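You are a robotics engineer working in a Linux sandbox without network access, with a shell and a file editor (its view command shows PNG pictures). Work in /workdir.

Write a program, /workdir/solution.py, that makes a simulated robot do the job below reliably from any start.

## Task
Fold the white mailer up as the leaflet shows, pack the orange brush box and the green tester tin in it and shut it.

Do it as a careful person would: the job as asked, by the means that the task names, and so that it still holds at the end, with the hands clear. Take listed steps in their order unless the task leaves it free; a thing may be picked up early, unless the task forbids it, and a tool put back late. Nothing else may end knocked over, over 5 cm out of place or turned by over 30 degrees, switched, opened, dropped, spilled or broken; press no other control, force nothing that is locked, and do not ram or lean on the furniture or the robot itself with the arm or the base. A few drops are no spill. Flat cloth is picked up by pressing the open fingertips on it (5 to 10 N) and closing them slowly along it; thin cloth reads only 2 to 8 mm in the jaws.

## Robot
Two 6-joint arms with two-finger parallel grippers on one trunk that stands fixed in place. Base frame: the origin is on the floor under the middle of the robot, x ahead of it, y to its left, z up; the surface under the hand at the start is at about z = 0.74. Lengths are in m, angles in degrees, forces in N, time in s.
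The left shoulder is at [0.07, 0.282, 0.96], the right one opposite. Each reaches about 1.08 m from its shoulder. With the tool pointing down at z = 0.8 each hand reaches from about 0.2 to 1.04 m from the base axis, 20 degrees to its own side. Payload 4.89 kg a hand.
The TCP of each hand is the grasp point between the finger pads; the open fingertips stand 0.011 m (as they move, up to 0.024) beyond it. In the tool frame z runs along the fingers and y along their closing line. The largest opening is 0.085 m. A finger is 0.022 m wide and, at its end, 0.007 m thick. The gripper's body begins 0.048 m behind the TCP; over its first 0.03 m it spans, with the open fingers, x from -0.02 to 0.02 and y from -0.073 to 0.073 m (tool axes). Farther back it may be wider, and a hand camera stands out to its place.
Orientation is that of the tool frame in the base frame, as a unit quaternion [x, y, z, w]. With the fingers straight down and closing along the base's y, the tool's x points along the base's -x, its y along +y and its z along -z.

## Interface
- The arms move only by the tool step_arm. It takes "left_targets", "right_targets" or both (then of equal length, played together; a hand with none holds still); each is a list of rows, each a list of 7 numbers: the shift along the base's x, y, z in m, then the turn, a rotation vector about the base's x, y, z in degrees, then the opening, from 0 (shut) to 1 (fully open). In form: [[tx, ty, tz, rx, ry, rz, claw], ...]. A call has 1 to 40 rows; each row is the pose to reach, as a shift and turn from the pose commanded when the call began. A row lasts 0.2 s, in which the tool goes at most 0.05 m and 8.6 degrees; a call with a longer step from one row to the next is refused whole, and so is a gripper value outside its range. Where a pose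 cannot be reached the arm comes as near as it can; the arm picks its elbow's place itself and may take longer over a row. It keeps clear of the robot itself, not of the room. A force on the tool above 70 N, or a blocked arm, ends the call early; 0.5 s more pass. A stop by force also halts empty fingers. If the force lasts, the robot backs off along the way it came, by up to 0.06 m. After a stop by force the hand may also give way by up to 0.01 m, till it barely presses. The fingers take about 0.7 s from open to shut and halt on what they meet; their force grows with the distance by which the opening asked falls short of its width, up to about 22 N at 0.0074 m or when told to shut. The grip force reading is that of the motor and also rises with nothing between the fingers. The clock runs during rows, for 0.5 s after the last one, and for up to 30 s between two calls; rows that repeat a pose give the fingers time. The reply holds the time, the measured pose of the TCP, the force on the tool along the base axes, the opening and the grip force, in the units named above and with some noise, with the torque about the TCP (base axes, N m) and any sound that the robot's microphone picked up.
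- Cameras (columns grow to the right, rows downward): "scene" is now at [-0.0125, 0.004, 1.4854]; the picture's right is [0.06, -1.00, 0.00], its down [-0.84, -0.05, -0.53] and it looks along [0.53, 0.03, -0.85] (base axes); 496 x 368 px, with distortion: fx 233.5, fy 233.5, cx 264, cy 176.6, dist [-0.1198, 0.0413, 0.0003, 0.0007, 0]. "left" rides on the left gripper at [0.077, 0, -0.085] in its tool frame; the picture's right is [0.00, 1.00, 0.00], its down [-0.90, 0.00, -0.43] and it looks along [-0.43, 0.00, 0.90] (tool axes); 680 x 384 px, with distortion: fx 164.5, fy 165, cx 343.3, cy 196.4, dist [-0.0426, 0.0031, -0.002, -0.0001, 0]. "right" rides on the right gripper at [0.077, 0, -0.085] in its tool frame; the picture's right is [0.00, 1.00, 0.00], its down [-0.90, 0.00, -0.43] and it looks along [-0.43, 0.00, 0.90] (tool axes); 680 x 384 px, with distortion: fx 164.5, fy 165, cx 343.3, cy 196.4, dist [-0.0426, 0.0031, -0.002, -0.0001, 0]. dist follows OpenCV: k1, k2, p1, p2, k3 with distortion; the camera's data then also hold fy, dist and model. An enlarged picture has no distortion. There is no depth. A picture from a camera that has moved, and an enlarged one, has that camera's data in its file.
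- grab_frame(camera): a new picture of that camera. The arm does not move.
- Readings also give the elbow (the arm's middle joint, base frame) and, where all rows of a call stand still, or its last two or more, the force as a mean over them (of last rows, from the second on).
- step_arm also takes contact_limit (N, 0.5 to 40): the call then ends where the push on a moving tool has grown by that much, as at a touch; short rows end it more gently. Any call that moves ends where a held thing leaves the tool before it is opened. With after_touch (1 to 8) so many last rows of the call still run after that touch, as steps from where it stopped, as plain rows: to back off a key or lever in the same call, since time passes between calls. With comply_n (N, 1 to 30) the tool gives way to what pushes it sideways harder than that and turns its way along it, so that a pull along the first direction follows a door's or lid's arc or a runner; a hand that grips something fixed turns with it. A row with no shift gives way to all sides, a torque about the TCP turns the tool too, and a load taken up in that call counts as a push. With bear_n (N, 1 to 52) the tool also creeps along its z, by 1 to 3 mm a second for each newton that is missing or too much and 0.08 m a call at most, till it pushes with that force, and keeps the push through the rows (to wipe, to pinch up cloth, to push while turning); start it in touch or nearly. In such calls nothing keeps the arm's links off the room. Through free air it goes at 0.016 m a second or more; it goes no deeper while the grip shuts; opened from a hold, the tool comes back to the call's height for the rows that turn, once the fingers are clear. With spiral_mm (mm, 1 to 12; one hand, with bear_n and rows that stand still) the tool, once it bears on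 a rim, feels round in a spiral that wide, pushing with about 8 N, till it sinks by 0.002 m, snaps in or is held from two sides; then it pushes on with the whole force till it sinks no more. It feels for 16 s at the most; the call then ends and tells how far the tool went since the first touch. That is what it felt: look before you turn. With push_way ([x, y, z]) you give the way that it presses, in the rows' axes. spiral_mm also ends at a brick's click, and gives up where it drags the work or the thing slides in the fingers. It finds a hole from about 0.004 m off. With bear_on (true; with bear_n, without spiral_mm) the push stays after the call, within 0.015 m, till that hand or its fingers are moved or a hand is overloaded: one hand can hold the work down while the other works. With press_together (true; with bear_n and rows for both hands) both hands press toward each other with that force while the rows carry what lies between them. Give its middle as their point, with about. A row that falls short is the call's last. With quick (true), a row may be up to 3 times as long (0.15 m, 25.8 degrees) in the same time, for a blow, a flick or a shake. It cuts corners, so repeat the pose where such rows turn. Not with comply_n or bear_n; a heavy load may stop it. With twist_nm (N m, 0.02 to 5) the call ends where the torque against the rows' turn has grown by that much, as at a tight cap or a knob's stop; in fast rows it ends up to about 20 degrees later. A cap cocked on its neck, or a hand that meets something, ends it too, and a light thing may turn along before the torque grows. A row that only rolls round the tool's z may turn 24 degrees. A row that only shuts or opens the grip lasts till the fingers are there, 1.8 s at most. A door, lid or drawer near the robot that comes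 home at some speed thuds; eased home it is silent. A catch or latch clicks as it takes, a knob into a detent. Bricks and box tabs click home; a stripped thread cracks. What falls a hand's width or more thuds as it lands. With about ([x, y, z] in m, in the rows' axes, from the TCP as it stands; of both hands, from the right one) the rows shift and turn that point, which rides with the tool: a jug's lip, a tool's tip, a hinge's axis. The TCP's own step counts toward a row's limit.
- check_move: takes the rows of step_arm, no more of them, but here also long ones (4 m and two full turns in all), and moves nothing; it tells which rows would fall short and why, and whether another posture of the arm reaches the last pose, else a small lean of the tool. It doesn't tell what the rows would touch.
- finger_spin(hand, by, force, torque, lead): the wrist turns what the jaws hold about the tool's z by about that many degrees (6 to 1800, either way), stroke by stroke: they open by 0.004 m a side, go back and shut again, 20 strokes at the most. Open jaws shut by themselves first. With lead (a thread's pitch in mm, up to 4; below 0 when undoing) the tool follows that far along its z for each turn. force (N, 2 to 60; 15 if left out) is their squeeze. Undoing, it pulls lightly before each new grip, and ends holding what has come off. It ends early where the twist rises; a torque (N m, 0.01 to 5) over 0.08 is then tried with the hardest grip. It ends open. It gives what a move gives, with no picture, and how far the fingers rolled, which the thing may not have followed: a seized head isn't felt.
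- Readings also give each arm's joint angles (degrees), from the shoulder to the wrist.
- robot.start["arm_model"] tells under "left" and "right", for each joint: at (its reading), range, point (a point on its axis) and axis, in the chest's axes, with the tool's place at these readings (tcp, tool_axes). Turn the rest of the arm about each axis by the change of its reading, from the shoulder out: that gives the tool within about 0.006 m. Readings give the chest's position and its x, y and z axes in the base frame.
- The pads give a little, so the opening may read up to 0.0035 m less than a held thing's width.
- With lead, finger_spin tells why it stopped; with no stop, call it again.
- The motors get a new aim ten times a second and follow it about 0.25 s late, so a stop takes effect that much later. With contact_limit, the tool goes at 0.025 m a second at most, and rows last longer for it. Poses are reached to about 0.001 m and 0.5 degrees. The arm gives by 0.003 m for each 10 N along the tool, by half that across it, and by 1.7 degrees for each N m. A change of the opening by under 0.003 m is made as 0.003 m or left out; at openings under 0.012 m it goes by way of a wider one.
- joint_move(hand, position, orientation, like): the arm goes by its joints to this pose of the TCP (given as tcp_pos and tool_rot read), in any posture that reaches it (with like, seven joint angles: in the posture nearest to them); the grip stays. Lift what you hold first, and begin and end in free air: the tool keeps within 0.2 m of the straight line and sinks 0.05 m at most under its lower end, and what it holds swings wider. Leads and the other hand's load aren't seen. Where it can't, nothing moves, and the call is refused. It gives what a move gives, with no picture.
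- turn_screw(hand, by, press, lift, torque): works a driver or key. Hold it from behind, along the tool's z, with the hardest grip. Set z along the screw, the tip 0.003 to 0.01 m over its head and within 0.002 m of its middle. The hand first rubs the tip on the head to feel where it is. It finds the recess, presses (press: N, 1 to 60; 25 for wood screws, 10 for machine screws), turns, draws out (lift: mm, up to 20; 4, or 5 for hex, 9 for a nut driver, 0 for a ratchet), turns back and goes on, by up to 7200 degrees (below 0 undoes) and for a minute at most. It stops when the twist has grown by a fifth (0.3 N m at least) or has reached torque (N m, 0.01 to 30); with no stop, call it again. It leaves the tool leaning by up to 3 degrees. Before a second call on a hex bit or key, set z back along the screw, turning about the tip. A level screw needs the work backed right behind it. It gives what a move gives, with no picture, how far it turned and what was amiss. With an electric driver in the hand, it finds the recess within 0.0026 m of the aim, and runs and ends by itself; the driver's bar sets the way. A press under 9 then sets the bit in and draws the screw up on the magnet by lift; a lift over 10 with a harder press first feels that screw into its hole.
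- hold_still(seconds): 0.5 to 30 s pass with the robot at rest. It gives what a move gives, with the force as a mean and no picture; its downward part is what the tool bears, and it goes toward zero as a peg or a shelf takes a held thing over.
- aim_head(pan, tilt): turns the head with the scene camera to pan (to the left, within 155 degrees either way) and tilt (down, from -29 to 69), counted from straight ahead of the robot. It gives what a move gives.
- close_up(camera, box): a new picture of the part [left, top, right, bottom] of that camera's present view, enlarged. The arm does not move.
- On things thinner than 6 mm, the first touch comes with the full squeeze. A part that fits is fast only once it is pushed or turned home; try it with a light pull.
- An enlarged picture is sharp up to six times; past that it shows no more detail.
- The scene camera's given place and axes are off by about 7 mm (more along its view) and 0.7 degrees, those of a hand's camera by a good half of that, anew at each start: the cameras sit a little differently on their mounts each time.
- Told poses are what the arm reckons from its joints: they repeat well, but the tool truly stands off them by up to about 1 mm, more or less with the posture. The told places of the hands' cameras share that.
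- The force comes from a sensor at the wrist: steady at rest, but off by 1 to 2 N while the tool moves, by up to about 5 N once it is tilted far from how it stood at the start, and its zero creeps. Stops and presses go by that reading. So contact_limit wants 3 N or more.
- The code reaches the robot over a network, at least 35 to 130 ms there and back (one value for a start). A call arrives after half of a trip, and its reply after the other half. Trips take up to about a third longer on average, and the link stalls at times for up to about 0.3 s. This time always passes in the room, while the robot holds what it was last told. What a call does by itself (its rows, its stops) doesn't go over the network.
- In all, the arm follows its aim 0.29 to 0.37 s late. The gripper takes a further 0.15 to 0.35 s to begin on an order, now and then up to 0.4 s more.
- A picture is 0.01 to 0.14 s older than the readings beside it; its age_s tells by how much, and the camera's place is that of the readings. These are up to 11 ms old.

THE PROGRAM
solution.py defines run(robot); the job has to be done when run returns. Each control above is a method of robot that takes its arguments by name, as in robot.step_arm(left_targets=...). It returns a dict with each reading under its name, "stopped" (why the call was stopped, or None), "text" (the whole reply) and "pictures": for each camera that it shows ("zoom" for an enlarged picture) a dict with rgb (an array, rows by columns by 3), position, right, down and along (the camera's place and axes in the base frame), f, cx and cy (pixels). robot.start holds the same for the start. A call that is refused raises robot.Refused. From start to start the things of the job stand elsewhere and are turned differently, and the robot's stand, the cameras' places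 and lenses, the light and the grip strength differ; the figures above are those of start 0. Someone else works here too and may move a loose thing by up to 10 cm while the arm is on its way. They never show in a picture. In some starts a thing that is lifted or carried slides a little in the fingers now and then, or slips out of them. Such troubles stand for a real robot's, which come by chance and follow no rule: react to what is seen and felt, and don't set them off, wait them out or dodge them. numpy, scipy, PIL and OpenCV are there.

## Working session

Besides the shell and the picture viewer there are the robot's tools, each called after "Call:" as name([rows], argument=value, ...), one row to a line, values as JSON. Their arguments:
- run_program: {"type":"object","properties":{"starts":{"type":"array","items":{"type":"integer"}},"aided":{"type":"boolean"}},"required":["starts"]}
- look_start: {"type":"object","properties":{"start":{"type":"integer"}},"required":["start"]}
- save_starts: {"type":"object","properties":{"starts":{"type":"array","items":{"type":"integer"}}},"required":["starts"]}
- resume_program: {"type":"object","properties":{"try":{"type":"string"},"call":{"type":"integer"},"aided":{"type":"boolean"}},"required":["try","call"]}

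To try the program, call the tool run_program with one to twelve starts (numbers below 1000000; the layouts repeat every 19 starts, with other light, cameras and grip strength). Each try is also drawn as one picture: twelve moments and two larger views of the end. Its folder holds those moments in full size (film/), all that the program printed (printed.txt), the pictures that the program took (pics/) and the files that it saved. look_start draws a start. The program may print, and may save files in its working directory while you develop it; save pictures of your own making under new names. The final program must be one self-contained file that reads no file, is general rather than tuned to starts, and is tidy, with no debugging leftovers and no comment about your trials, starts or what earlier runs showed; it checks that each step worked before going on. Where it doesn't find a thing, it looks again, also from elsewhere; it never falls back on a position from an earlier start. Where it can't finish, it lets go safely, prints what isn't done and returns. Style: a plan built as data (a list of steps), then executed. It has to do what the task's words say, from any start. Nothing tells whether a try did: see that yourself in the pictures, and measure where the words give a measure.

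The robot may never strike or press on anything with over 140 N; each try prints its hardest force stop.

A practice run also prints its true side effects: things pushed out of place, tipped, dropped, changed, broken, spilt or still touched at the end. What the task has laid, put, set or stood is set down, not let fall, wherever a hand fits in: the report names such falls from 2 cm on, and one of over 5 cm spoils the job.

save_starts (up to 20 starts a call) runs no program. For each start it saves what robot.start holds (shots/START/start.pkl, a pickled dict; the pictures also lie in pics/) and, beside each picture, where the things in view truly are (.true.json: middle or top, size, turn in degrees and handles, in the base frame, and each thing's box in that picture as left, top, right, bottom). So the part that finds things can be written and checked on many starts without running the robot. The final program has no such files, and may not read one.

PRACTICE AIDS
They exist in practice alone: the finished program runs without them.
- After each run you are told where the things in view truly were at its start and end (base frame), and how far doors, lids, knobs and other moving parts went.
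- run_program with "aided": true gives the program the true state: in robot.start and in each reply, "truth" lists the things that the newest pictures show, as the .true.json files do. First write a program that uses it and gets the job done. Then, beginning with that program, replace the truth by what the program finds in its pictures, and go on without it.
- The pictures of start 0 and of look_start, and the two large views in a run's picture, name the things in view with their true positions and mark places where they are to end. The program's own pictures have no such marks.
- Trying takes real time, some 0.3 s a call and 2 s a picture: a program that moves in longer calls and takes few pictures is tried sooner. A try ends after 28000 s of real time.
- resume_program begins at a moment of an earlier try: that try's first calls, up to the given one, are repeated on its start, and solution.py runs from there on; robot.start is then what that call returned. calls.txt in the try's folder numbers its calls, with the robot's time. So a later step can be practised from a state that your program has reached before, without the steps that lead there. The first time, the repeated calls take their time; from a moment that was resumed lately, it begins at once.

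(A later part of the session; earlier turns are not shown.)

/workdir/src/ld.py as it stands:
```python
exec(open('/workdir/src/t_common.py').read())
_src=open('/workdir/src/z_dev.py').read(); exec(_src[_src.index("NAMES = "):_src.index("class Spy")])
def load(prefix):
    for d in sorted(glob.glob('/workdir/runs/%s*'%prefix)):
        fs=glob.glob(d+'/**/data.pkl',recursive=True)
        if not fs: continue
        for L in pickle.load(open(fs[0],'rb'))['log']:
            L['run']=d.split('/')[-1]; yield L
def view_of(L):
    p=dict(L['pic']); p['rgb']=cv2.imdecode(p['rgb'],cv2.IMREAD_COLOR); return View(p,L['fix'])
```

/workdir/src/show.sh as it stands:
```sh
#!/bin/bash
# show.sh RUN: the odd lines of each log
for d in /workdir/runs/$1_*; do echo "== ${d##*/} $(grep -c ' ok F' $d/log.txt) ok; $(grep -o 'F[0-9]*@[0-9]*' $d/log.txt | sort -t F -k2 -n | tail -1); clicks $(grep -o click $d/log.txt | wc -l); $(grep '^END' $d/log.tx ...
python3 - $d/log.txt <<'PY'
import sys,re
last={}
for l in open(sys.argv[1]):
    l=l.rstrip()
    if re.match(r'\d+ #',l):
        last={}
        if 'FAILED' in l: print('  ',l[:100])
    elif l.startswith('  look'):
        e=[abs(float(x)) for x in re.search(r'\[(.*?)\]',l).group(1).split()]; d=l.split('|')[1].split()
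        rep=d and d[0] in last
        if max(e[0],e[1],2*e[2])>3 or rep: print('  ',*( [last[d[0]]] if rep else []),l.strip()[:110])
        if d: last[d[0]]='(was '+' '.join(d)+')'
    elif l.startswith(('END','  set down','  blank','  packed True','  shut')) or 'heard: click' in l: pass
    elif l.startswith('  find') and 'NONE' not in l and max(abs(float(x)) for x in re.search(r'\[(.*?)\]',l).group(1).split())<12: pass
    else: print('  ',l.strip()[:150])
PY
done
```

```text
truly, at the start (base frame, m): white mailer middle [0.545, -0.06, 0.741], turned -126.0 degrees; orange brush box middle [0.449, -0.348, 0.748], turned -113.0 degrees; white mailer inside top [0.548, -0.063, 0.742], turned -126.0 degrees; green tester tin middle [0.708, 0.138, 0.748], turned 84.0 degrees; white cup liner middle [0.535, -0.53, 0.769], turned -90.0 degrees; grey outer cup middle [0.625, -0.535, 0.772], turned -90.0 degrees; green strainer middle [0.445, -0.535, 0.751], turned -90.0 degrees; white mailer right lid wing middle [0.617, -0.234, 0.741], turned to 0.0 degrees (shut 90.0, open 0.0); white mailer right back ear middle [0.545, -0.193, 0.741], turned to 0.0 degrees (shut 90.0, open 0.0); white mailer right inner wall middle [0.443, -0.198, 0.741], turned to 0.0 degrees (shut 90.0, open 0.0); white mailer right wall top middle [0.46, -0.175, 0.741], turned to 0.0 degrees (shut 90.0, open 0.0); yellow cup lid middle [0.455, -0.61, 0.758], turned -90.0 degrees; white mailer left inner wall middle [0.646, 0.078, 0.741], turned to 0.0 degrees (shut 90.0, open 0.0); white mailer right outer wall middle [0.478, -0.151, 0.741], turned to -0.0 degrees (shut 90.0, open 0.0); white mailer left front ear middle [0.545, 0.073, 0.741], turned to -0.0 degrees (shut 90.0, open 0.0);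 white mailer left wall top middle [0.629, 0.054, 0.741], turned to 0.0 degrees (shut 90.0, open 0.0)
truly, at the end (base frame, m): white mailer middle [0.419, -0.122, 0.741], turned -41.0 degrees; orange brush box middle [0.401, -0.143, 0.75], turned -41.0 degrees; white mailer inside top [0.422, -0.119, 0.742], turned -41.0 degrees; green strainer middle [0.445, -0.535, 0.751], turned -90.0 degrees; white cup liner middle [0.535, -0.53, 0.769], turned -90.0 degrees; yellow cup lid middle [0.455, -0.61, 0.758], turned -90.0 degrees; white mailer right wall top middle [0.483, -0.177, 0.795], turned to 88.5 degrees (shut 90.0, open 0.0); grey outer cup middle [0.625, -0.535, 0.772], turned -90.0 degrees; white mailer right lid wing middle [0.527, -0.147, 0.849], turned to 0.0 degrees (shut 90.0, open 0.0); white mailer right outer wall middle [0.484, -0.179, 0.768], turned to 89.5 degrees (shut 90.0, open 0.0); white mailer right inner wall middle [0.481, -0.175, 0.769], turned to 90.8 degrees (shut 90.0, open 0.0); white mailer front wall middle [0.384, -0.163, 0.768], turned to 89.6 degrees (shut 90.0, open 0.0); white mailer tuck flap middle [0.452, -0.084, 0.924], turned to 0.6 degrees (shut 90.0, open 0.0); needle spring middle [0.45, -0.685, 0.758], turned -90.0 degrees; white mailer right back ear middle [0.502, -0.154, 0.766], turned to 89.5 degrees (shut 90.0, open 0.0); white mailer lid middle [0.453, -0.083, 0.847], turned to 1.4 degrees (shut 90.0, open 0.0)
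truly, parts that move: white mailer right lid wing turns from 90 (shut) to 0 (open) degrees: 0 at the start, 0 to 2 on the way, 0 at the end; white mailer right back ear turns from 90 (shut) to 0 (open) degrees: 0 at the start, -4.4 to 143.1 on the way, 89.5 at the end; white mailer right inner wall turns from 90 (shut) to 0 (open) degrees: 0 at the start, 0 to 105.8 on the way, 90.8 at the end; white mailer right wall top turns from 90 (shut) to 0 (open) degrees: 0 at the start, -0.4 to 103.4 on the way, 88.5 at the end; white mailer left inner wall turns from 90 (shut) to 0 (open) degrees: 0 at the start, 0 to 104.8 on the way, 90.1 at the end; white mailer right outer wall turns from 90 (shut) to 0 (open) degrees: -0 at the start, -0 to 90.5 on the way, 89.5 at the end; white mailer left front ear turns from 90 (shut) to 0 (open) degrees: -0 at the start, -17.6 to 151.9 on the way, 89.5 at the end; white mailer left wall top turns from 90 (shut) to 0 (open) degrees: 0 at the start, 0 to 102.6 on the way, 89.1 at the end
last step 9 False

start 73: the program ran to its end; ended at 969 s after 412 calls; force stops 0; side effects: none; picture: runs/062_start73/film.png
truly, at the start (base frame, m): white mailer middle [0.363, -0.134, 0.741], turned -117.0 degrees; orange brush box middle [0.584, -0.397, 0.748], turned 39.0 degrees; white mailer inside top [0.367, -0.136, 0.742], turned -117.0 degrees; green tester tin middle [0.561, 0.061, 0.748], turned -142.0 degrees; grey outer cup middle [0.475, -0.535, 0.772], turned -90.0 degrees; mailer leaflet middle [0.754, -0.081, 0.873], turned -86.0 degrees; white cup liner middle [0.385, -0.53, 0.769], turned -90.0 degrees; black cup collar middle [0.525, -0.63, 0.748], turned 90.0 degrees; white mailer right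 lid wing middle [0.462, -0.295, 0.741], turned to 0.0 degrees (shut 90.0, open 0.0); spray gun leaflet middle [0.694, -0.74, 0.873], turned -90.0 degrees; white mailer tuck flap middle [0.573, -0.242, 0.741], turned to -0.0 degrees (shut 90.0, open 0.0); white mailer left inner wall middle [0.442, 0.018, 0.741], turned to 0.0 degrees (shut 90.0, open 0.0); green strainer middle [0.295, -0.535, 0.751], turned -90.0 degrees; white mailer left back ear middle [0.482, -0.075, 0.741], turned to 0.0 degrees (shut 90.0, open 0.0); yellow cup lid middle [0.305, -0.61, 0.758], turned -90.0 degrees; white mailer left lid wing middle [0.551, -0.122, 0.741], turned to 0.0 degrees (shut 90.0, open 0.0)
truly, at the end (base frame, m): white mailer middle [0.456, 0.048, 0.741], turned -82.0 degrees; white mailer inside top [0.46, 0.049, 0.742], turned -82.0 degrees; green tester tin middle [0.476, 0.05, 0.75], turned -164.0 degrees; white cup liner middle [0.385, -0.53, 0.769], turned -90.0 degrees; grey outer cup middle [0.475, -0.535, 0.772], turned -90.0 degrees; green strainer middle [0.295, -0.535, 0.751], turned -90.0 degrees; yellow cup lid middle [0.305, -0.61, 0.758], turned -90.0 degrees; black cup collar middle [0.525, -0.63, 0.748], turned 90.0 degrees; white mailer left wall top middle [0.444, 0.131, 0.795], turned to 88.7 degrees (shut 90.0, open 0.0); white mailer left outer wall middle [0.444, 0.133, 0.768], turned to 89.5 degrees (shut 90.0, open 0.0); white mailer left back ear middle [0.473, 0.135, 0.766], turned to 89.5 degrees (shut 90.0, open 0.0); white mailer left inner wall middle [0.444, 0.128, 0.769], turned to 90.5 degrees (shut 90.0, open 0.0); white mailer left lid wing middle [0.444, 0.125, 0.773], turned to 90.1 degrees (shut 90.0, open 0.0); white mailer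 left front ear middle [0.414, 0.127, 0.767], turned to 89.5 degrees (shut 90.0, open 0.0); needle spring middle [0.3, -0.685, 0.758], turned -90.0 degrees; paint needle middle [0.3, -0.735, 0.775], turned -90.0 degrees
truly, parts that move: white mailer right lid wing turns from 90 (shut) to 0 (open) degrees: 0 at the start, 0 to 150.3 on the way, 88.9 at the end; white mailer tuck flap turns from 90 (shut) to 0 (open) degrees: -0 at the start, -0 to 108.5 on the way, 88.3 at the end; white mailer left inner wall turns from 90 (shut) to 0 (open) degrees: 0 at the start, 0 to 105.2 on the way, 90.5 at the end; white mailer left back ear turns from 90 (shut) to 0 (open) degrees: 0 at the start, -1.3 to 146.4 on the way, 89.5 at the end; white mailer left lid wing turns from 90 (shut) to 0 (open) degrees: 0 at the start, -0.4 to 153.1 on the way, 90.1 at the end; white mailer right back ear turns from 90 (shut) to 0 (open) degrees: 0 at the start, -4.2 to 141.3 on the way, 89.5 at the end; white mailer lid turns from 90 (shut) to 0 (open) degrees: -0 at the start, -5.1 to 91.2 on the way, 91.2 at the end; white mailer right inner wall turns from 90 (shut) to 0 (open) degrees: 0 at the start, 0 to 96.7 on the way, 90.7 at the end
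last step 14 True

start 64: the program ran to its end; ended at 969 s after 387 calls; force stops 0; side effects: none; picture: runs/062_start64/film.png
truly, at the start (base frame, m): white mailer middle [0.361, 0.045, 0.741], turned -83.0 degrees; orange brush box middle [0.42, -0.3, 0.748], turned -105.0 degrees; white mailer inside top [0.365, 0.046, 0.742], turned -83.0 degrees; green tester tin middle [0.553, 0.177, 0.75], turned -74.0 degrees; mailer leaflet middle [0.732, 0.059, 0.873], turned -81.0 degrees; white mailer left lid wing middle [0.51, 0.161, 0.741], turned to -0.0 degrees (shut 90.0, open 0.0); grey outer cup middle [0.475, -0.435, 0.772], turned -90.0 degrees; white mailer tuck flap middle [0.595, 0.072, 0.741], turned to 0.0 degrees (shut 90.0, open 0.0); white mailer left back ear middle [0.427, 0.16, 0.741], turned to 0.0 degrees (shut 90.0, open 0.0); white mailer lid middle [0.52, 0.064, 0.741], turned to -0.0 degrees (shut 90.0, open 0.0); light switch rocker middle [0.885, 0.45, 1.193], turned to 7.0 degrees (shut -7.0, open 7.0); black cup collar middle [0.525, -0.53, 0.748], turned 90.0 degrees; spray gun leaflet middle [0.694, -0.64, 0.873], turned -90.0 degrees; white cup liner middle [0.385, -0.43, 0.769], turned -90.0 degrees; white mailer back wall middle [0.441, 0.054, 0.741], turned to -0.0 degrees (shut 90.0, open 0.0); white mailer left inner wall middle [0.341, 0.215, 0.741], turned to -0.0 degrees (shut 90.0, open 0.0)
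truly, at the end (base frame, m): white mailer middle [0.495, 0.185, 0.741], turned -80.0 degrees; white mailer inside top [0.498, 0.185, 0.742], turned -80.0 degrees; green tester tin middle [0.515, 0.188, 0.75], turned -92.0 degrees; white cup liner middle [0.385, -0.43, 0.769], turned -90.0 degrees; grey outer cup middle [0.475, -0.435, 0.772], turned -90.0 degrees; white mailer left wall top middle [0.479, 0.267, 0.795], turned to 87.2 degrees (shut 90.0, open 0.0); green strainer middle [0.295, -0.435, 0.751], turned -90.0 degrees; white mailer left outer wall middle [0.479, 0.269, 0.768], turned to 89.5 degrees (shut 90.0, open 0.0); white mailer left front ear middle [0.449, 0.261, 0.767], turned to 89.5 degrees (shut 90.0, open 0.0); white mailer left lid wing middle [0.48, 0.26, 0.773], turned to 91.1 degrees (shut 90.0, open 0.0); yellow cup lid middle [0.305, -0.51, 0.758], turned -90.0 degrees; white mailer left inner wall middle [0.48, 0.264, 0.769], turned to 92.0 degrees (shut 90.0, open 0.0); white mailer left back ear middle [0.509, 0.272, 0.766], turned to 89.5 degrees (shut 90.0, open 0.0); black cup collar middle [0.525, -0.53, 0.748], turned 90.0 degrees; needle spring middle [0.3, -0.585, 0.758], turned -90.0 degrees; white mailer lid middle [0.495, 0.185, 0.793], turned to 90.7 degrees (shut 90.0, open 0.0)
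truly, parts that move: white mailer left lid wing turns from 90 (shut) to 0 (open) degrees: -0 at the start, -0.2 to 154.7 on the way, 91.1 at the end; white mailer tuck flap turns from 90 (shut) to 0 (open) degrees: 0 at the start, 0 to 109.8 on the way, 88.8 at the end; white mailer left back ear turns from 90 (shut) to 0 (open) degrees: 0 at the start, -1.3 to 146 on the way, 89.5 at the end; white mailer lid turns from 90 (shut) to 0 (open) degrees: -0 at the start, -5.1 to 90.7 on the way, 90.7 at the end; light switch rocker turns from -7 (shut) to 7 (open) degrees: 7 at the start, 7 to 7 on the way, 7 at the end; white mailer back wall turns from 90 (shut) to 0 (open) degrees: -0 at the start, -0 to 96.8 on the way, 91.1 at the end; white mailer left inner wall turns from 90 (shut) to 0 (open) degrees: -0 at the start, -0 to 92.8 on the way, 92 at the end; white mailer left wall top turns from 90 (shut) to 0 (open) degrees: -0 at the start, -0 to 103.3 on the way, 87.2 at the end
last step 14 True
```

```bash
cd /workdir/src; ./show.sh 062
```

```text
== 062_start58 15 ok; F8@81; clicks 4; lid 91 flap 89 real 1869  #378 933s
== 062_start61 15 ok; F11@240; clicks 4; lid 90 flap 89 real 2018  #389 987s
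   find6 orang find [ 20.9 -15.8  -2.   -0.5]
   find7 orang find [ 18.9 -14.1  -2.   -0.3]
   find8 green find [17.  -5.2  0.5  0. ]
   find9 green find [17.8 -4.7  0.5  0. ]
   pack the brush box: the orange brush box has been moved
   find261 orang is_packed ('NONE', [0.656, -0.18, 0.748])
   packed False [213.9 144.5   0. ] yaw -87
== 062_start64 15 ok; F10@248; clicks 4; lid 91 flap 89 real 1958  #386 968s
== 062_start65 15 ok; F10@207; clicks 4; lid 91 flap 88 real 1937  #375 950s
   find6 orang find ('NONE', [0.637, -0.291, 0.748])
   find7 orang find ('NONE', [0.637, -0.291, 0.748])
   find8 orang find ('NONE', [0.637, -0.291, 0.748])
   find10 green find ('NONE', [0.591, 0.227, 0.75])
   find11 green find [ 1.1 13.5 -1.5  0. ]
== 062_start66 2 ok; F9@73; clicks 0; flap -0 lid -0 real 448  #125 236s
   lift the lid: the mailer does not look as it should
   lift the lid: the mailer does not look as it should
   (was back -0/None) look103 [-0.3  0.7  0. ] moved 0  | back -0/None
   lift the lid: the mailer does not look as it should
   (was back -0/None) look114 [-0.4  0.7  0. ] moved 0  | back -0/None
   lift the lid: the mailer does not look as it should
   (was back -0/None) look125 [-0.3  0.7  0. ] moved 0  | back -0/None
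   2 #125 236s lift the lid FAILED F1@122 Rfe -10
== 062_start67 15 ok; F11@261; clicks 4; lid 91 flap 89 real 1990  #399 1011s
   find6 orang find [  2.8 -14.4   0.   -0.7]
   find7 orang find [  1.6 -13.6   0.   -0.4]
== 062_start68 3 ok; F8@67; clicks 0; lid 1 flap 1 real 740  #221 393s
   find6 orang find [ 4.1 -8.5  0.  13.6]
   find8 green find [17.4 -1.5 -1.5  0. ]
   find9 green find [17.6 -0.9 -1.5  0. ]
   find120 green find ('NONE', [0.743, 0.016, 0.748])
   find123 green find ('NONE', [0.743, 0.016, 0.748])
   find124 green find ('NONE', [0.743, 0.016, 0.748])
   find125 green find ('NONE', [0.743, 0.016, 0.748])
   find126 green find ('NONE', [0.743, 0.016, 0.748])
   find127 green find ('NONE', [0.743, 0.016, 0.748])
   find128 green find ('NONE', [0.743, 0.016, 0.748])
   find131 green find ('NONE', [0.743, 0.016, 0.748])
   find134 green find ('NONE', [0.743, 0.016, 0.748])
   find137 green find ('NONE', [0.743, 0.016, 0.748])
   find140 green find ('NONE', [])
   stand the back wall up: the green tester tin is nowhere to be seen
   find146 green find ('NONE', [])
   find149 green find ('NONE', [])
   find150 green find ('NONE', [])
   find151 green find ('NONE', [])
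   find152 green find ('NONE', [])
   find153 green find ('NONE', [])
   find154 green find ('NONE', [])
   find157 green find ('NONE', [0.743, 0.016, 0.748])
   find160 green find ('NONE', [0.743, 0.016, 0.748])
   find163 green find ('NONE', [0.743, 0.016, 0.748])
   find166 green find ('NONE', [])
   stand the back wall up: the green tester tin is nowhere to be seen
   (was back 50/None) look169 [ 0.9  0.8 -0.2] moved 0  | back 50/None
   find172 green find ('NONE', [])
   find175 green find ('NONE', [])
   find176 green find ('NONE', [])
   find177 green find ('NONE', [])
   find178 green find ('NONE', [])
   find179 green find ('NONE', [])
   find180 green find ('NONE', [])
   find183 green find ('NONE', [0.743, 0.016, 0.748])
   find186 green find ('NONE', [0.743, 0.016, 0.748])
   find189 green find ('NONE', [0.743, 0.016, 0.748])
   find192 green find ('NONE', [])
   stand the back wall up: the green tester tin is nowhere to be seen
   (was back 50/None) look195 [ 0.8  0.9 -0.2] moved 0  | back 50/None
   find198 green find ('NONE', [])
   find201 green find ('NONE', [])
   find202 green find ('NONE', [])
   find203 green find ('NONE', [])
   find204 green find ('NONE', [])
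   find205 green find ('NONE', [])
   find206 green find ('NONE', [])
   find209 green find ('NONE', [0.743, 0.016, 0.748])
   find212 green find ('NONE', [0.743, 0.016, 0.748])
   find215 green find ('NONE', [0.743, 0.016, 0.748])
   find218 green find ('NONE', [])
   stand the back wall up: the green tester tin is nowhere to be seen
   (was back 50/None) look221 [ 0.9  0.8 -0.2] moved 0  | back 50/None
   3 #221 393s stand the back wall up FAILED F2@219 back 48
== 062_start69 15 ok; F11@261; clicks 4; lid 91 flap 89 real 2029  #399 992s
== 062_start70 15 ok; F11@220; clicks 4; lid 90 flap 89 real 1957  #388 965s
   find6 orang find [ 3.2 -2.   0.  20.9]
   find7 orang find [14.6 -5.8  0.   0.3]
   !218 STOP stopped in row 19 (left hand): the held thing left the tool; the comma ['fold_side', 'spy_follow', 'follow', 'move']
== 062_start72 9 ok; F10@233; clicks 4; lid 2 flap 2 real 1799  #388 870s
   find142 green find ('NONE', [0.721, 0.297, 0.748])
   find163 green find ('NONE', [0.721, 0.297, 0.748])
   find189 green find ('NONE', [0.721, 0.297, 0.748])
   find215 green find ('NONE', [0.721, 0.297, 0.748])
   !313 left hand out of reach, approached as far as the arm can: row 19 (row 19: the arm would me
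   pack the tester tin: the green tester tin does not go in
   pack the tester tin: the mailer does not look as it should
   pack the tester tin: the mailer does not look as it should
   pack the tester tin: the mailer does not look as it should
   find338 green find ('NONE', [0.384, 0.322, 0.748])
   find341 green find ('NONE', [0.384, 0.322, 0.748])
   !358 left hand out of reach, approached as far as the arm can: row 20 (row 20: the arm would me
   pack the tester tin: the green tester tin does not go in
   !360 left hand out of reach, approached as far as the arm can: row 2 (row 2: the arm would meet
   !361 left hand out of reach, approached as far as the arm can: row 1 (row 1: the arm would meet
   find371 green is_packed ('NONE', [0.205, 0.121, 0.748])
   packed False [-211.4  363.4    0. ] yaw -59
   find373 green find ('NONE', [0.205, 0.121, 0.748])
   find376 green find ('NONE', [0.205, 0.121, 0.748])
   !379 right hand out of reach, approached as far as the arm can: row 27 (row 27: the arm would m
   !380 right hand out of reach, approached as far as the arm can: row 1 (row 1: the arm would mee
   !381 right hand out of reach, approached as far as the arm can: row 1 (row 1: the arm would mee
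   pack the tester tin: the right hand does not reach its place
   find388 green is_packed ('NONE', [0.205, 0.121, 0.748])
   packed False [-258.2   98.5    0. ] yaw -59
   9 #388 870s pack the tester tin FAILED F4@361
== 062_start73 15 ok; F8@96; clicks 4; lid 91 flap 88 real 1971  #411 968s
   find6 orang find ('NONE', [0.584, -0.397, 0.748])
   find7 orang find ('NONE', [0.584, -0.397, 0.748])
   find8 orang find ('NONE', [0.584, -0.397, 0.748])
   find9 orang find [ 12.4 -19.1   0.    0.9]
   !50 STOP stopped in row 8 (right hand): the held thing left the tool; the comma ['prepare', 'clear_way', 'park', 'move']
   raise the front wall: the right hand has lost what it held
   find57 green find ('NONE', [0.537, -0.017, 0.748])
   find60 green find ('NONE', [0.537, -0.017, 0.748])
   (was front 0/None) look104 [0.1 0.6 0.1] moved 2  | front 88/None
== 062_start74 9 ok; F11@234; clicks 4; lid 1 flap 1 real 1722  #410 887s
   find6 orang find ('NONE', [0.449, -0.348, 0.748])
   find7 orang find ('NONE', [0.449, -0.348, 0.748])
   find8 orang find ('NONE', [0.449, -0.348, 0.748])
   find9 orang find [ 20.6 -33.    0.    0.2]
   find10 green find [ 26.3 -21.1   0.5   0. ]
   find11 green find [ 27.3 -21.    0.5   0. ]
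   find43 orang seen_from [-22.1 -15.6   0.    3.2]
   raise the front wall: the fingers met something beside the orange brush box
   (was front 0/None) look109 [-0.1  0.2  0. ] moved 2  | front 89/None
   pack the tester tin: the green tester tin does not go in
   !318 heard: thud, thud
   find326 green is_packed ('NONE', [0.846, 0.116, 0.008])
   packed False [143.  466.2   0. ] yaw -49
   find328 green find ('NONE', [0.846, 0.116, 0.008])
   find331 green find ('NONE', [0.846, 0.116, 0.008])
   find332 green find ('NONE', [])
   find333 green find ('NONE', [])
   find334 green find ('NONE', [])
   find335 green find ('NONE', [])
   find336 green find ('NONE', [])
   find339 green find ('NONE', [])
   find342 green find ('NONE', [])
   find345 green find ('NONE', [])
   find348 green find ('NONE', [])
   pack the tester tin: the green tester tin is nowhere to be seen
   find354 green is_packed ('NONE', [])
   packed False [143.2 466.1   0. ] yaw -49
   find356 green find ('NONE', [])
   find359 green find ('NONE', [])
   find360 green find ('NONE', [])
   find361 green find ('NONE', [])
   find362 green find ('NONE', [])
   find363 green find ('NONE', [])
   find364 green find ('NONE', [])
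   find367 green find ('NONE', [])
   find370 green find ('NONE', [])
   find373 green find ('NONE', [])
   find376 green find ('NONE', [])
   pack the tester tin: the green tester tin is nowhere to be seen
   find382 green is_packed ('NONE', [])
   packed False [143.2 466.1   0. ] yaw -49
   find384 green find ('NONE', [])
   find387 green find ('NONE', [])
   find388 green find ('NONE', [])
   find389 green find ('NONE', [])
   find390 green find ('NONE', [])
   find391 green find ('NONE', [])
   find392 green find ('NONE', [])
   find395 green find ('NONE', [])
   find398 green find ('NONE', [])
   find401 green find ('NONE', [])
   find404 green find ('NONE', [])
   pack the tester tin: the green tester tin is nowhere to be seen
   find410 green is_packed ('NONE', [])
   packed False [143.5 466.1   0. ] yaw -49
   9 #410 887s pack the tester tin FAILED F2@316 lid 1
```

```bash
cd /workdir/src; cat t23.py; cat t26.py; for s in 66 72 74; do echo == $s; grep -v "NONE" ../runs/062_start$s/log.txt | tail -22 | cut -c1-170; done
```

```text
# raw crop | fit overlay, after a fresh read: t23.py run:n ...
import sys
exec(open('ld.py').read())
ims=[]
for a in sys.argv[1:]:
    r,n=a.split(':'); L=[l for l in load(r) if l['run']==r and l['n']==int(n)][0]; v=view_of(L); F=Frame(*L['mailer']); w=card_cues(v,F.origin)
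    G,A,seen=read_mailer(v,F,L['angles'],(),60,15); T=true_frame(L['truth']); print(a,G.place-T.place,'%.2f'%seen,{k:round(x) for k,x in A.items() if 'front'==k or k in('back','lid','flap')})
    p=v.project(G.to_base([[-100,-60,0],[100,-60,0],[-100,60,60],[100,60,60]])); x0,y0=np.maximum(p.min(0)-8,0).astype(int); x1,y1=(p.max(0)+8).astype(int); k=600/(x1-x0)
    raw=cv2.resize(v.rgb,None,fx=k,fy=k,interpolation=cv2.INTER_CUBIC).clip(0,255).astype(np.uint8); o=overlay(v,G,A,w,k)
    ims+=[i[int(y0*k):int(y1*k),int(x0*k):int(x1*k)] for i in (raw,o)]
tile(ims,2)
import sys
exec(open('ld.py').read())
ims=[]
for a in sys.argv[1:]:
    r,n,name=a.split(':'); L=[l for l in load(r) if l['run']==r and l['n']==int(n)][0]; v=view_of(L); F=Frame(*L['mailer']); w=card_cues(v,F.origin)
    G,A,seen=read_mailer(v,F,L['angles'],(name,),60,15)
    print(a,A[name],[(list(c.values())[0],round(edge_support(v,w,G,{**A,**c},3).sum())) for c in fold_choices(name) if (name=='flap' and c[name]>30) or (name!='flap' and min(c.values())>=75 and list(c.values())[1]==90)])
    c=G.to_base([[-100,53,110],[100,53,110],[-100,20,195],[100,60,195]] if name=='flap' else [[-100,-60,0],[110,-60,0],[-100,60,60],[110,60,60]])
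    p=v.project(c); x0,y0=np.maximum(p.min(0)-8,0).astype(int); x1,y1=(p.max(0)+8).astype(int); k=420/(x1-x0)
    raw=cv2.resize(v.rgb,None,fx=k,fy=k,interpolation=cv2.INTER_CUBIC).clip(0,255).astype(np.uint8)
    ims+=[i[int(y0*k):int(y1*k),int(x0*k):int(x1*k)] for i in (raw,overlay(v,G,A,w,k),overlay(v,G,{**A,**({'flap':60} if name=='flap' else locked_angles(name.split()[0]))},w,k))]
tile(ims,3)
== 66
  find6 orang find [-6.1  0.3  0.   0.3]
  find7 orang find [-8.4  0.7  0.  -0.2]
  find8 green find [-10.4  -6.1   0.5   0. ]
  find9 green find [-9.7 -5.5  0.5  0. ]
  blank [523.6 -74.6   6.9] z 739.7 A [448.   8. -80.] C [480.   0. -90.]
0 #36 52s find the mailer and the  ok F1@32 
  set down [ 0.1 -0.   7.8] [0.1 0.6 0.4]
  look81 [-0.2  0.7  0. ] moved 0  | front 88/87.6
1 #81 159s raise the front wall ok F9@73 Lfe -10 front 88
lift the lid: the mailer does not look as it should
  look92 [-0.3  0.7  0. ] moved 0  | back -0/None
lift the lid: the mailer does not look as it should
  look103 [-0.3  0.7  0. ] moved 0  | back -0/None
lift the lid: the mailer does not look as it should
  look114 [-0.4  0.7  0. ] moved 0  | back -0/None
lift the lid: the mailer does not look as it should
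  look125 [-0.3  0.7  0. ] moved 0  | back -0/None
2 #125 236s lift the lid FAILED F1@122 Rfe -10
END Lfe -10 flap -0 front 88 Ltop -0 lid -0 Rwing 0 Lwing 0 back 0 Rbe 0 Lbe 0 Router 0 Louter 0 Rtop -0 Rfe -10 Linner -0 Rinner -0 real 448
== 72
pack the tester tin: the green tester tin does not go in
  set down [-147.9   11.9    6.7] [-0.6 -0.3  0.5]
pack the tester tin: the mailer does not look as it should
pack the tester tin: the mailer does not look as it should
pack the tester tin: the mailer does not look as it should
  look337 [ 0.7 -0.7 -0.7] moved 134  | 
  find342 green find [ 0.6 -3.8  0.5  0. ]
  look355 [ 1.2  0.2 -0.5] moved 63  | 
  !358 left hand out of reach, approached as far as the arm can: row 20 (row 20: the arm would me
pack the tester tin: the green tester tin does not go in
  !360 left hand out of reach, approached as far as the arm can: row 2 (row 2: the arm would meet
  set down [-175.6   11.9   30. ] [-0.3 -0.2 -0.5]
  !361 left hand out of reach, approached as far as the arm can: row 1 (row 1: the arm would meet
  look368 [0.4 1.5 0.3] moved 136  | 
  packed False [-211.4  363.4    0. ] yaw -59
  !379 right hand out of reach, approached as far as the arm can: row 27 (row 27: the arm would m
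  !380 right hand out of reach, approached as far as the arm can: row 1 (row 1: the arm would mee
  !381 right hand out of reach, approached as far as the arm can: row 1 (row 1: the arm would mee
pack the tester tin: the right hand does not reach its place
  packed False [-258.2   98.5    0. ] yaw -59
9 #388 870s pack the tester tin FAILED F4@361 
END Lwing 0 Lbe 90 Linner 90 Ltop 89 lid 2 back 90 Louter 90 flap 2 Lfe 90 Rbe 90 Router 90 Rwing 0 Rtop 89 front 90 Rinner 90 Rfe 90 real 1799
== 74
  set down [ -0.4 -11.3   9.7] [ 1.1 -0.2  1.9]
  packed True [ -0.5 -29.    1.6] yaw -0
8 #300 709s pack the brush box ok F2@286 Rinner 91 Rbe 90 lid -2
  find302 green find [-5.2 -0.9  0.1  0. ]
  look311 [ 0.7 -0.7  0.4] moved 65  | 
pack the tester tin: the green tester tin does not go in
  set down [-127.2  354.7    4.4] [-0.3  0.4  0.8]
  !318 heard: thud, thud
  look323 [ 1.7  0.6 -0. ] moved 133  | 
  packed False [143.  466.2   0. ] yaw -49
  look327 [1.9 0.6 0. ] moved 0  | 
pack the tester tin: the green tester tin is nowhere to be seen
  look351 [ 1.8  0.5 -0. ] moved 0  | 
  packed False [143.2 466.1   0. ] yaw -49
  look355 [ 1.9  0.5 -0. ] moved 0  | 
pack the tester tin: the green tester tin is nowhere to be seen
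  look379 [ 1.9  0.6 -0. ] moved 0  | 
  packed False [143.2 466.1   0. ] yaw -49
pack the tester tin: the green tester tin is nowhere to be seen
  packed False [143.5 466.1   0. ] yaw -49
9 #410 887s pack the tester tin FAILED F2@316 lid 1
END Rinner 91 Rtop 88 Rbe 90 Rwing 0 Router 90 Lfe 90 Ltop 89 Louter 90 Linner 90 front 90 Lbe 90 back 90 Rfe 90 Lwing 1 lid 1 flap 1 real 1722
```

```bash
cd /workdir; ls runs/062_start74 runs/062_start74/film; awk '$1>=300 && $1<=322' runs/062_start74/trace.txt | cut -c1-170; echo; awk '$1>=298 && $1<=322' runs/062_start72/trace.txt | cut -c1-170
```

```text
runs/062_start74:
calls.txt
data.pkl
film
film.png
log.txt
pics
printed.txt
solution.py
trace.txt

runs/062_start74/film:
00_0s.png
01_23s.png
02_59s.png
03_94s.png
04_136s.png
05_209s.png
06_332s.png
07_472s.png
08_619s.png
09_728s.png
10_814s.png
11_887s.png
300 709 r 16 [418.4 -74.8 234.7] 84.8 F [-0.2  0.1  0.8] o [-0.3  0.1  0.2]  rest:256 travel:222
303 715 l 24 [ 0.4 -1.1 48.7] 82.0 F [-0.4  0.   1.2] o [0.6 0.3 0.8]  come:250 travel:222
305 716 l 1 [-0.3  0.1 42.7] 82.0 F [-0.2 -0.1  0.6] o [0.8 0.1 0.9]  pick_up:1389 travel:222
306 717 l 1 [-0.4 -0.2 26.2] 82.0 F [-0.3 -0.1  0.5] o [ 0.9 -0.   0.8]  pick_up:1392 travel:222
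307 719 l 5 [-0.   0.1  5.8] 82.0 F [0.1 0.1 0.9] o [ 0.9 -0.   0.7]  put_in:1459 pick_up:1393
308 721 l 5 [-0.1 -0.2  6.5] 53.6 F [ 0.3 -0.1  0.2] o [ 0.7 -0.   0.7]  pick_up:1395 grasp:231
309 722 l 3 [ 0.1 -0.2 31.4] 53.6 F [ 0.1 -0.  -0.2] o [ 0.8 -0.1  0.8]  put_in:1459 pick_up:1397
310 728 l 23 [-181.7   12.1   33.3] 53.6 F [-0.3  0.1  0.3] o [0.9 0.3 0.6]  pack_tin:1492 put_in:1468
312 733 l 22 [ 0.4 19.7 74.6] 53.6 F [-0.9 -0.3  1. ] o [ 1.  -0.1  0.4]  pack_tin:1492 put_in:1470
313 734 l 18 [ 0.3 19.9 73.2] 53.6 F [-0.8 -0.3  0.2] o [ 1.6 -0.3 -0.3] STOP put_in:1471 lower:1411
314 743 l 40 [-189.9  340.1   32.6] 53.6 F [0.  0.3 0.5] o [ 1.7 -0.2 -0.2]  pack_tin:1492 put_in:1472
315 745 l 6 [-126.9  354.6   32.9] 53.6 F [-0.6 -0.3  0.5] o [ 1.7  0.  -0.2]  pack_tin:1492 put_in:1472
316 746 r 2 [ 366.  -189.9  235. ] 84.8 F [ 1.5 -0.3 -0.1] o [-0.3 -0.3  0.4]  rest:256 travel:222
317 748 l 7 [-127.2  354.7    4.4] 53.6 F [-0.5 -0.1  0.8] o [ 1.3 -0.2 -0.2]  run:1939 let_go:1756
318 750 l 4 [-127.   355.1    3.3] 67.6 F [-0.3 -0.2  0.6] o [ 1.4 -0.2 -0.1]  spy_release:1916 release:238
319 752 l 9 [-139.1  335.    90. ] 67.6 F [ 0.1 -0.5  0.7] o [ 1.5 -0.1  0. ]  run:1939 let_go:1760
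320 755 l 12 [-404.7  145.5  234.5] 85.0 F [-0.4 -0.2  0.6] o [ 0.9 -0.2  0.6]  rest:256 travel:222

299 721 r 18 [603.6  13.7 234.4] 85.0 F [-0.6 -0.8  0.3] o [ 0.4 -0.4 -0.2]  rest:256 travel:222
302 726 l 18 [ 0.3 -0.2 48.7] 81.9 F [ 0.4 -0.2  0.2] o [-0.9 -0.8  0.1]  come:250 travel:222
304 727 l 1 [-1.  -0.2 42.9] 81.9 F [ 0.3 -0.2  0.5] o [-1.  -0.9  0.2]  pick_up:1389 travel:222
305 728 l 1 [ 0.3 -0.  25.8] 81.9 F [ 0.6 -0.2  0.3] o [-1.1 -0.8  0. ]  pick_up:1392 travel:222
306 730 l 5 [ 0.1 -0.1  6. ] 81.9 F [-0.  -0.2  0.6] o [-1.  -0.8  0. ]  put_in:1459 pick_up:1393
307 732 l 5 [ 0.3 -0.4  6.6] 53.8 F [-0.  -0.1 -0.2] o [-0.8 -0.9  0. ]  pick_up:1395 grasp:231
308 734 l 3 [ 0.2 -0.5 32. ] 53.8 F [ 0.3 -0.3 -0.5] o [-0.7 -0.9  0. ]  put_in:1459 pick_up:1397
309 738 l 17 [-182.4   11.8   33.3] 53.8 F [ 0.4  0.  -0.3] o [-0.7 -1.3 -0.4]  pack_tin:1492 put_in:1468
311 744 l 23 [ 0.1 20.1 73.9] 53.8 F [-0.1 -0.8 -0.6] o [-1.4 -0.3  0.3]  pack_tin:1492 put_in:1470
312 746 l 18 [ 0.4 19.5 44.4] 53.8 F [ 0.2 -0.3 -0.9] o [-1.  -0.6 -0.1] STOP put_in:1471 lower:1411
313 751 l 40 [-161.9   11.8   34.4] 53.8 F [ 0.1 -0.7 -0.4] o [-1.4 -0.6 -0.1]  pack_tin:1492 put_in:1472
314 752 l 1 [-148.2   11.8   33.7] 53.8 F [-0.4 -0.5 -0.5] o [-0.9 -0.6 -0.1]  pack_tin:1492 put_in:1472
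315 753 r 2 [ 569.2 -181.4  235.3] 85.0 F [-0.9 -0.6 -0.1] o [-0.4 -0.6 -0.7]  rest:256 travel:222
316 755 l 8 [-147.9   11.9    6.7] 53.8 F [ 0.1 -0.7  0.5] o [-0.9 -0.8 -0.1] STOP run:1939 let_go:1756
317 757 l 4 [-148.5   12.1    6.2] 68.5 F [ 0.3 -0.4  0.1] o [-0.8 -1.  -0.2]  spy_release:1916 release:238
318 759 l 9 [-148.1  -12.1   92.5] 68.5 F [ 0.  -0.5 -0.6] o [-1.4 -0.7  0.1]  run:1939 let_go:1760
319 762 l 7 [-231.    76.2  234.8] 85.0 F [ 0.4 -0.5 -0.5] o [-0.7  0.   0. ]  rest:256 travel:222
```

View /workdir/runs/062_start74/film.png

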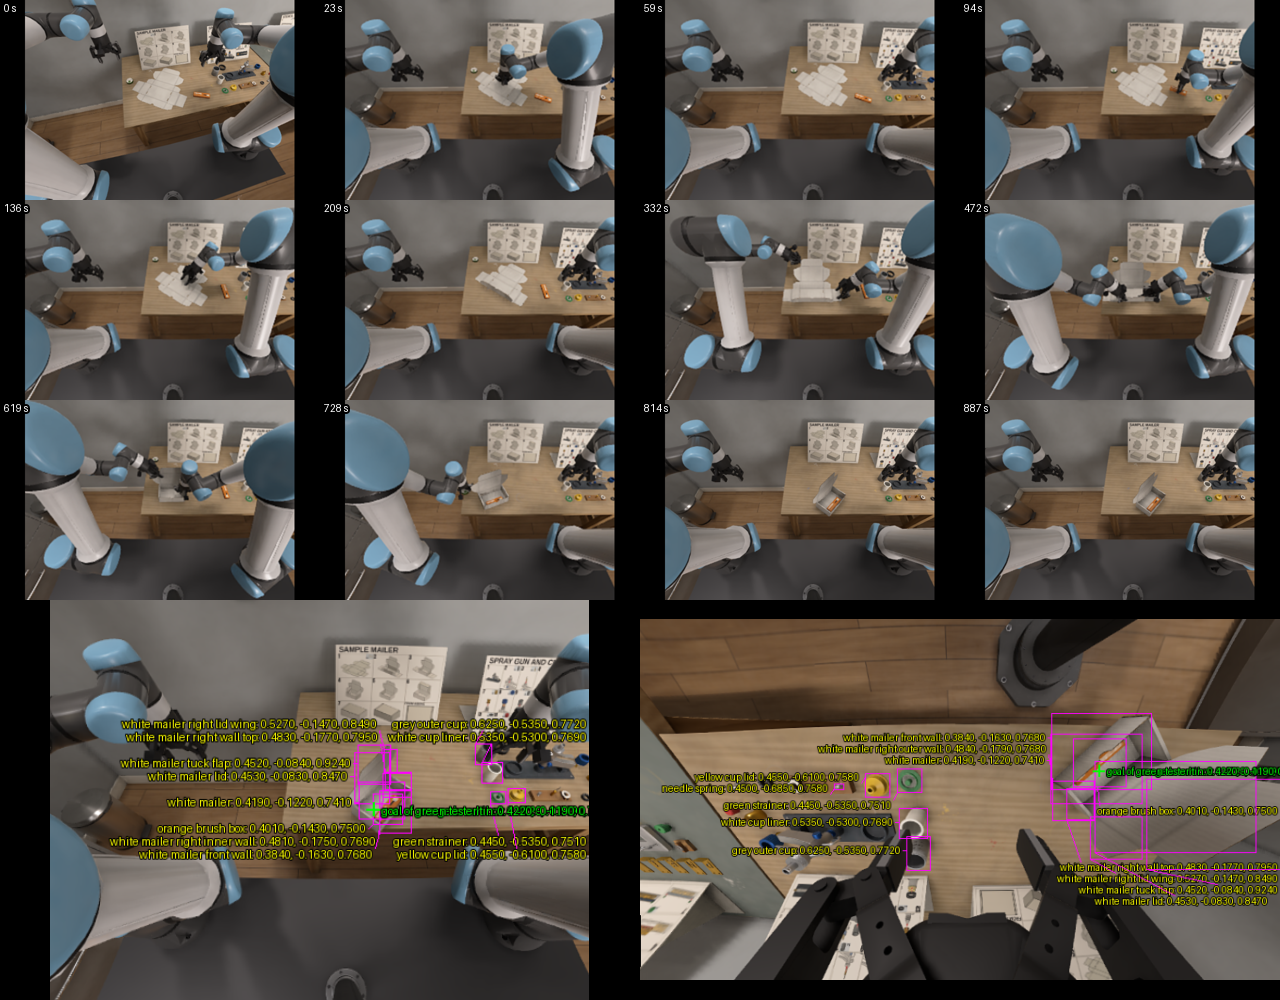

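```bash
cd /workdir/src; cat t7.py; cat t_common.py; time python3 t7.py 'range(19)'
```

```text
from t_common import *
import sys,os
from multiprocessing import Pool
sel=eval(sys.argv[1])
def one(a):
    s,S,T=a
    f='cache_%d.pkl'%s
    v=View(S['pictures']['scene'])
    if os.path.exists(f): F,th,M=pickle.load(open(f,'rb')); th=dict(zip((TIN,BRUSH),th))
    else:
        F0=Frame(470,-40,-90,740); w=card_cues(v,F0.origin); F=find_mailer(v,w,F0,{},340,180)
        th={t:find_thing(v,t,np.array([520,-40,740.]),480) for t in (TIN,BRUSH)}; M=Table(v,F,th); pickle.dump((F,list(th.values()),M),open(f,'wb'))
    t0=time.time(); L=Layout(M,F,S); t1=time.time(); acc=L.accepts('flat',F); st=' '.join(n+':'+'/'.join('%.0f'%L.work_cost(f,w,h) for h in HANDS) for n,w,f in (('lift',LIFT_WORK,L.spots['flat']),('back',BACK_WORK,L.spots['box']),('flap',FLAP_WORK,L.spots['box']),('tuck',TUCK_WORK,L.spots['box']),('side',SIDE_WORK,L.spots['box'])))+' %.0fs '%(t1-t0)+L.hand_at_front(F)[0]
    im=cv2.resize(M.top.draw(v,v.rgb)[0].astype(np.uint8),None,fx=1.5,fy=1.5)
    def poly(P,col):
        cv2.polylines(im,[np.round((M.top.cells(P)[:,::-1]+.17)*1.5*16).astype(np.int32)],True,col,1,cv2.LINE_AA,4)
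    sh=L.swept(F,'flat'); room=M.room(sh)
    for mask,col in ((M.to_things<0,(255,0,0)),(M.to_edge>0,(0,255,255)),(room<0,(255,255,0))):
        cv2.drawContours(im,cv2.findContours(cv2.resize(mask.astype(np.uint8),None,fx=1.5,fy=1.5),cv2.RETR_LIST,cv2.CHAIN_APPROX_NONE)[0],-1,col,1)
    O=np.array([[-83,-107,0],[83,-107,0],[130,-90,0],[130,-54,0],[196,-50,0],[196,50,0],[130,54,0],[122,190,0],[70,259,0],[-70,259,0],[-122,190,0],[-130,54,0],[-196,50,0],[-196,-50,0],[-130,-54,0],[-130,-90,0]])
    poly(L.spots['flat'].to_base(O),(0,0,255)); poly(L.spots['box'].to_base(rectangle(86,-54,54)[[0,1,3,2]]),(255,0,255))
    o='%2d A %s %.0f C %s %.0f n%d'%(s,L.spots['flat'].place,L.least['flat'],L.spots['box'].place,L.least['box'],len(L.carry_path(F,'flat')))
    for t,fr in th.items():
        if M.top.read(room,fr.to_base(t.outline)).min()<8:
            ot=TIN if t is BRUSH else BRUSH; oo=th[ot].to_base(ot.outline); rm=M.room(sh+[np.vstack([oo+d for d in ([25,0,0],[-25,0,0],[0,25,0],[0,-25,0])])]); c,h,sp=min((lambda c,g:(lambda k,sp:(c+k,h,sp))(*L.parking(t,fr,h,g,rm)))(*L.best_grip(t,fr,h,oo)) for h in HANDS); th[t]=sp; o+=' (%.0f)'%c; P=sp.to_base(t.outline); poly(P[cv2.convexHull(P[:,:2].astype(np.float32),returnPoints=False)[:,0]],(0,160,0)); o+=' %s:%s %.0f'%(t.name[:3],h[0],np.linalg.norm(sp.origin-fr.origin))
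    im=np.ascontiguousarray(im[::-1,::-1][75:360,30:380]); cv2.putText(im,str(s),(3,14),0,.5,(255,255,0),1)
    return im,o+' '+st,(s,L.spots['flat'].place,L.spots['box'].place)
with Pool(2) as p: R=p.map(one,[a for a in shots() if a[0] in sel],1)
for r in R: print(r[1])
pickle.dump([r[2] for r in R],open('spots.pkl','wb'))
tile([r[0] for r in R],5)
import pickle,glob,time,json
from PIL import Image
for f in ('a_geo','b_arms','c_card','d_view','e_things','f_table','g_poses','h_layout'):
    try: exec(open('/workdir/src/%s.py'%f).read())
    except FileNotFoundError: pass
np.set_printoptions(precision=2,suppress=True,linewidth=200)
def true_frame(truth):
    T={t['name']:t for t in truth}; m=T['white mailer']; A=[[0,0]]; Bp=[m['centre'][:2]]
    ref={'front wall':(0,-53.5),'back wall':(0,53.5),'left outer wall':(-85.8,0),'right outer wall':(85.8,0)}
    ang=lambda n:T.get('white mailer '+n,{}).get('now')
    for n,k in (('left',-1),('right',1)):
        for w,kk in (('front',-1),('back',1)):
            a=ang(w+' wall')
            if a is not None: ref['%s %s ear'%(n,w)]=(k*83.4,kk*(53.5+27.5*cos(a)))
        a=ang(n+' outer wall')
        if a is not None: ref[n+' wall top']=(k*(85.8+54*cos(a)),0)
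    if ang('back wall') is not None: ref['lid']=(0,53.5+54*cos(ang('back wall')))
    for n,p in ref.items():
        t=T.get('white mailer '+n)
        if t: A.append(p); Bp.append(t['pivot'][:2])
    A=np.array(A,float); Bp=np.array(Bp)*1000; a=A-A.mean(0); b=Bp-Bp.mean(0)
    yaw=m['yaw'] if len(A)<4 else math.degrees(math.atan2((a[:,0]*b[:,1]-a[:,1]*b[:,0]).sum(),(a*b).sum()))
    c=Bp.mean(0)-rot(Z,yaw)[:2,:2]@A.mean(0)
    return Frame(c[0],c[1],yaw,740)
def data(run='044'): return {int(d.split('start')[1]):pickle.load(open(glob.glob(d+'/**/data.pkl',recursive=True)[0],'rb')) for d in sorted(glob.glob('/workdir/runs/%s_*'%run))}
def tile(ims,cols,name='m'):
    h=max(i.shape[0] for i in ims); w=max(i.shape[1] for i in ims); M=np.zeros((h*-(-len(ims)//cols),w*cols,3),np.uint8)
    for k,i in enumerate(ims):
        if i.ndim==2: i=np.dstack([np.clip(i*255,0,255)]*3)
        M[h*(k//cols):h*(k//cols)+i.shape[0],w*(k%cols):w*(k%cols)+i.shape[1]]=i
    Image.fromarray(M).save('/workdir/pics/%s.png'%name)
def overlay(view,frame,angles,white=None,k=1):
    im=cv2.resize(view.rgb,None,fx=k,fy=k,interpolation=cv2.INTER_CUBIC).clip(0,255).astype(np.uint8)
    e,ch=mailer_edges(frame,angles,view.eye); s=edge_support(view,white,frame,angles)[ch] if white is not None else np.ones(len(e.points))
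    for p,q in zip(view.project(e.points),s): cv2.circle(im,tuple(np.round(((p+.5)*k-.5)*16).astype(int).tolist()),16,(0,0,255) if q>0 else (255,0,0),-1,cv2.LINE_AA,4)
    return im
def shots():
    for s in sorted(int(d.split('/')[-1]) for d in glob.glob('/workdir/shots/*')):
        S=pickle.load(open('/workdir/shots/%d/start.pkl'%s,'rb'))
        T={t['name']:t for c in ('left','right','scene') for t in json.load(open('/workdir/shots/%d/pics/000_%s.true.json'%(s,c)))['things']}
        yield s,S,T
 0 A [440.   0. -80.] 5 C [472.   0. -85.] 8 n2 (-5) gre:l 18 (118) ora:r 119 lift:0/7682 back:0/52 flap:0/0 tuck:16/0 side:0/0 3s l
 1 A [423.63  30.8  -86.22] 3 C [480.   0. -95.] 5 n1 (15) gre:l 43 (37) ora:r 20 lift:0/5725 back:0/231 flap:0/0 tuck:452/0 side:0/0 3s r
 2 A [400.  64. -90.] 7 C [472.  48. -85.] 24 n2 (72) ora:r 84 lift:0/10390 back:0/5612 flap:0/0 tuck:475/0 side:0/0 3s l
 3 A [376.  40. -80.] 8 C [432.  40. -95.] 40 n2 (379) gre:l 379 (104) ora:r 96 lift:0/9799 back:368/10 flap:0/0 tuck:0/0 side:0/0 3s r
 4 A [472.   8. -85.] 2 C [480.   0. -90.] 2 n2 (4) gre:l 30 (43) ora:r 63 lift:0/333 back:0/3707 flap:0/0 tuck:245/0 side:0/2 3s l
 5 A [416.  32. -95.] 6 C [464.  16. -95.] 16 n3 (3) gre:l 30 (14) ora:r 35 lift:5723/0 back:1018/0 flap:0/0 tuck:1034/0 side:0/2 3s l
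 6 A [392.  40. -90.] 9 C [472.   8. -85.] 10 n1 (7) gre:l 31 (77) ora:r 92 lift:0/12718 back:0/8498 flap:0/0 tuck:2247/0 side:0/0 2s r
 7 A [352. 168. -85.] 10 C [ 424.  112. -100.] 72 n3 (299) gre:l 301 lift:0/30189 back:3517/0 flap:0/0 tuck:0/0 side:0/1 3s r
 8 A [480.   0. -90.] 0 C [480.   0. -90.] 0 n3 (96) gre:l 104 lift:0/2785 back:0/733 flap:0/0 tuck:1/0 side:0/0 3s r
 9 A [464.   0. -80.] 4 C [480.   0. -90.] 0 n8 (168) gre:l 119 lift:0/5512 back:0/0 flap:0/0 tuck:0/0 side:0/0 3s r
10 A [440.   0. -85.] 4 C [480.   0. -90.] 0 n3 (15) gre:l 34 (116) ora:r 94 lift:0/2396 back:0/111 flap:0/0 tuck:346/0 side:0/0 3s r
11 A [469.06  59.63 -64.47] 4 C [480.   0. -90.] 0 n1 (203) gre:l 213 (-11) ora:r 9 lift:0/9414 back:0/4429 flap:0/0 tuck:239/0 side:0/0 3s r
12 A [432.   0. -85.] 4 C [464.   0. -90.] 8 n3 (118) gre:l 145 (19) ora:r 39 lift:0/7770 back:0/52 flap:0/0 tuck:914/0 side:0/2 3s r
13 A [432.   8. -85.] 5 C [480.   0. -95.] 5 n3 (145) gre:l 171 lift:0/4576 back:0/749 flap:0/0 tuck:170/0 side:0/0 3s r
14 A [560.  24. -95.] 2 C [568.  32. -90.] 38 n5 (104) gre:l 120 (67) ora:r 92 lift:16119/0 back:2941/0 flap:0/0 tuck:0/0 side:0/0 3s r
15 A [344. 176. -85.] 13 C [464. 168. -90.] 73 n3 (569) gre:l 398 (33) ora:r 33 lift:0/38788 back:0/12731 flap:0/0 tuck:1271/0 side:0/5 3s r
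16 A [384.  56. -90.] 10 C [480.  56. -85.] 27 n4 (438) gre:r 453 lift:0/10269 back:0/9148 flap:0/0 tuck:7/0 side:0/0 3s l
17 A [480.   0. -90.] 0 C [480.   0. -90.] 0 n4 (112) gre:l 125 (7) ora:r 32 lift:0/1831 back:0/0 flap:0/0 tuck:0/0 side:0/0 3s l
18 A [352.   0. -75.] 23 C [480. 128. -85.] 56 n4 (524) gre:r 531 lift:0/12614 back:0/18217 flap:0/0 tuck:765/0 side:0/0 3s l
real	0m31.490s
user	0m55.905s
sys	0m4.025s
```

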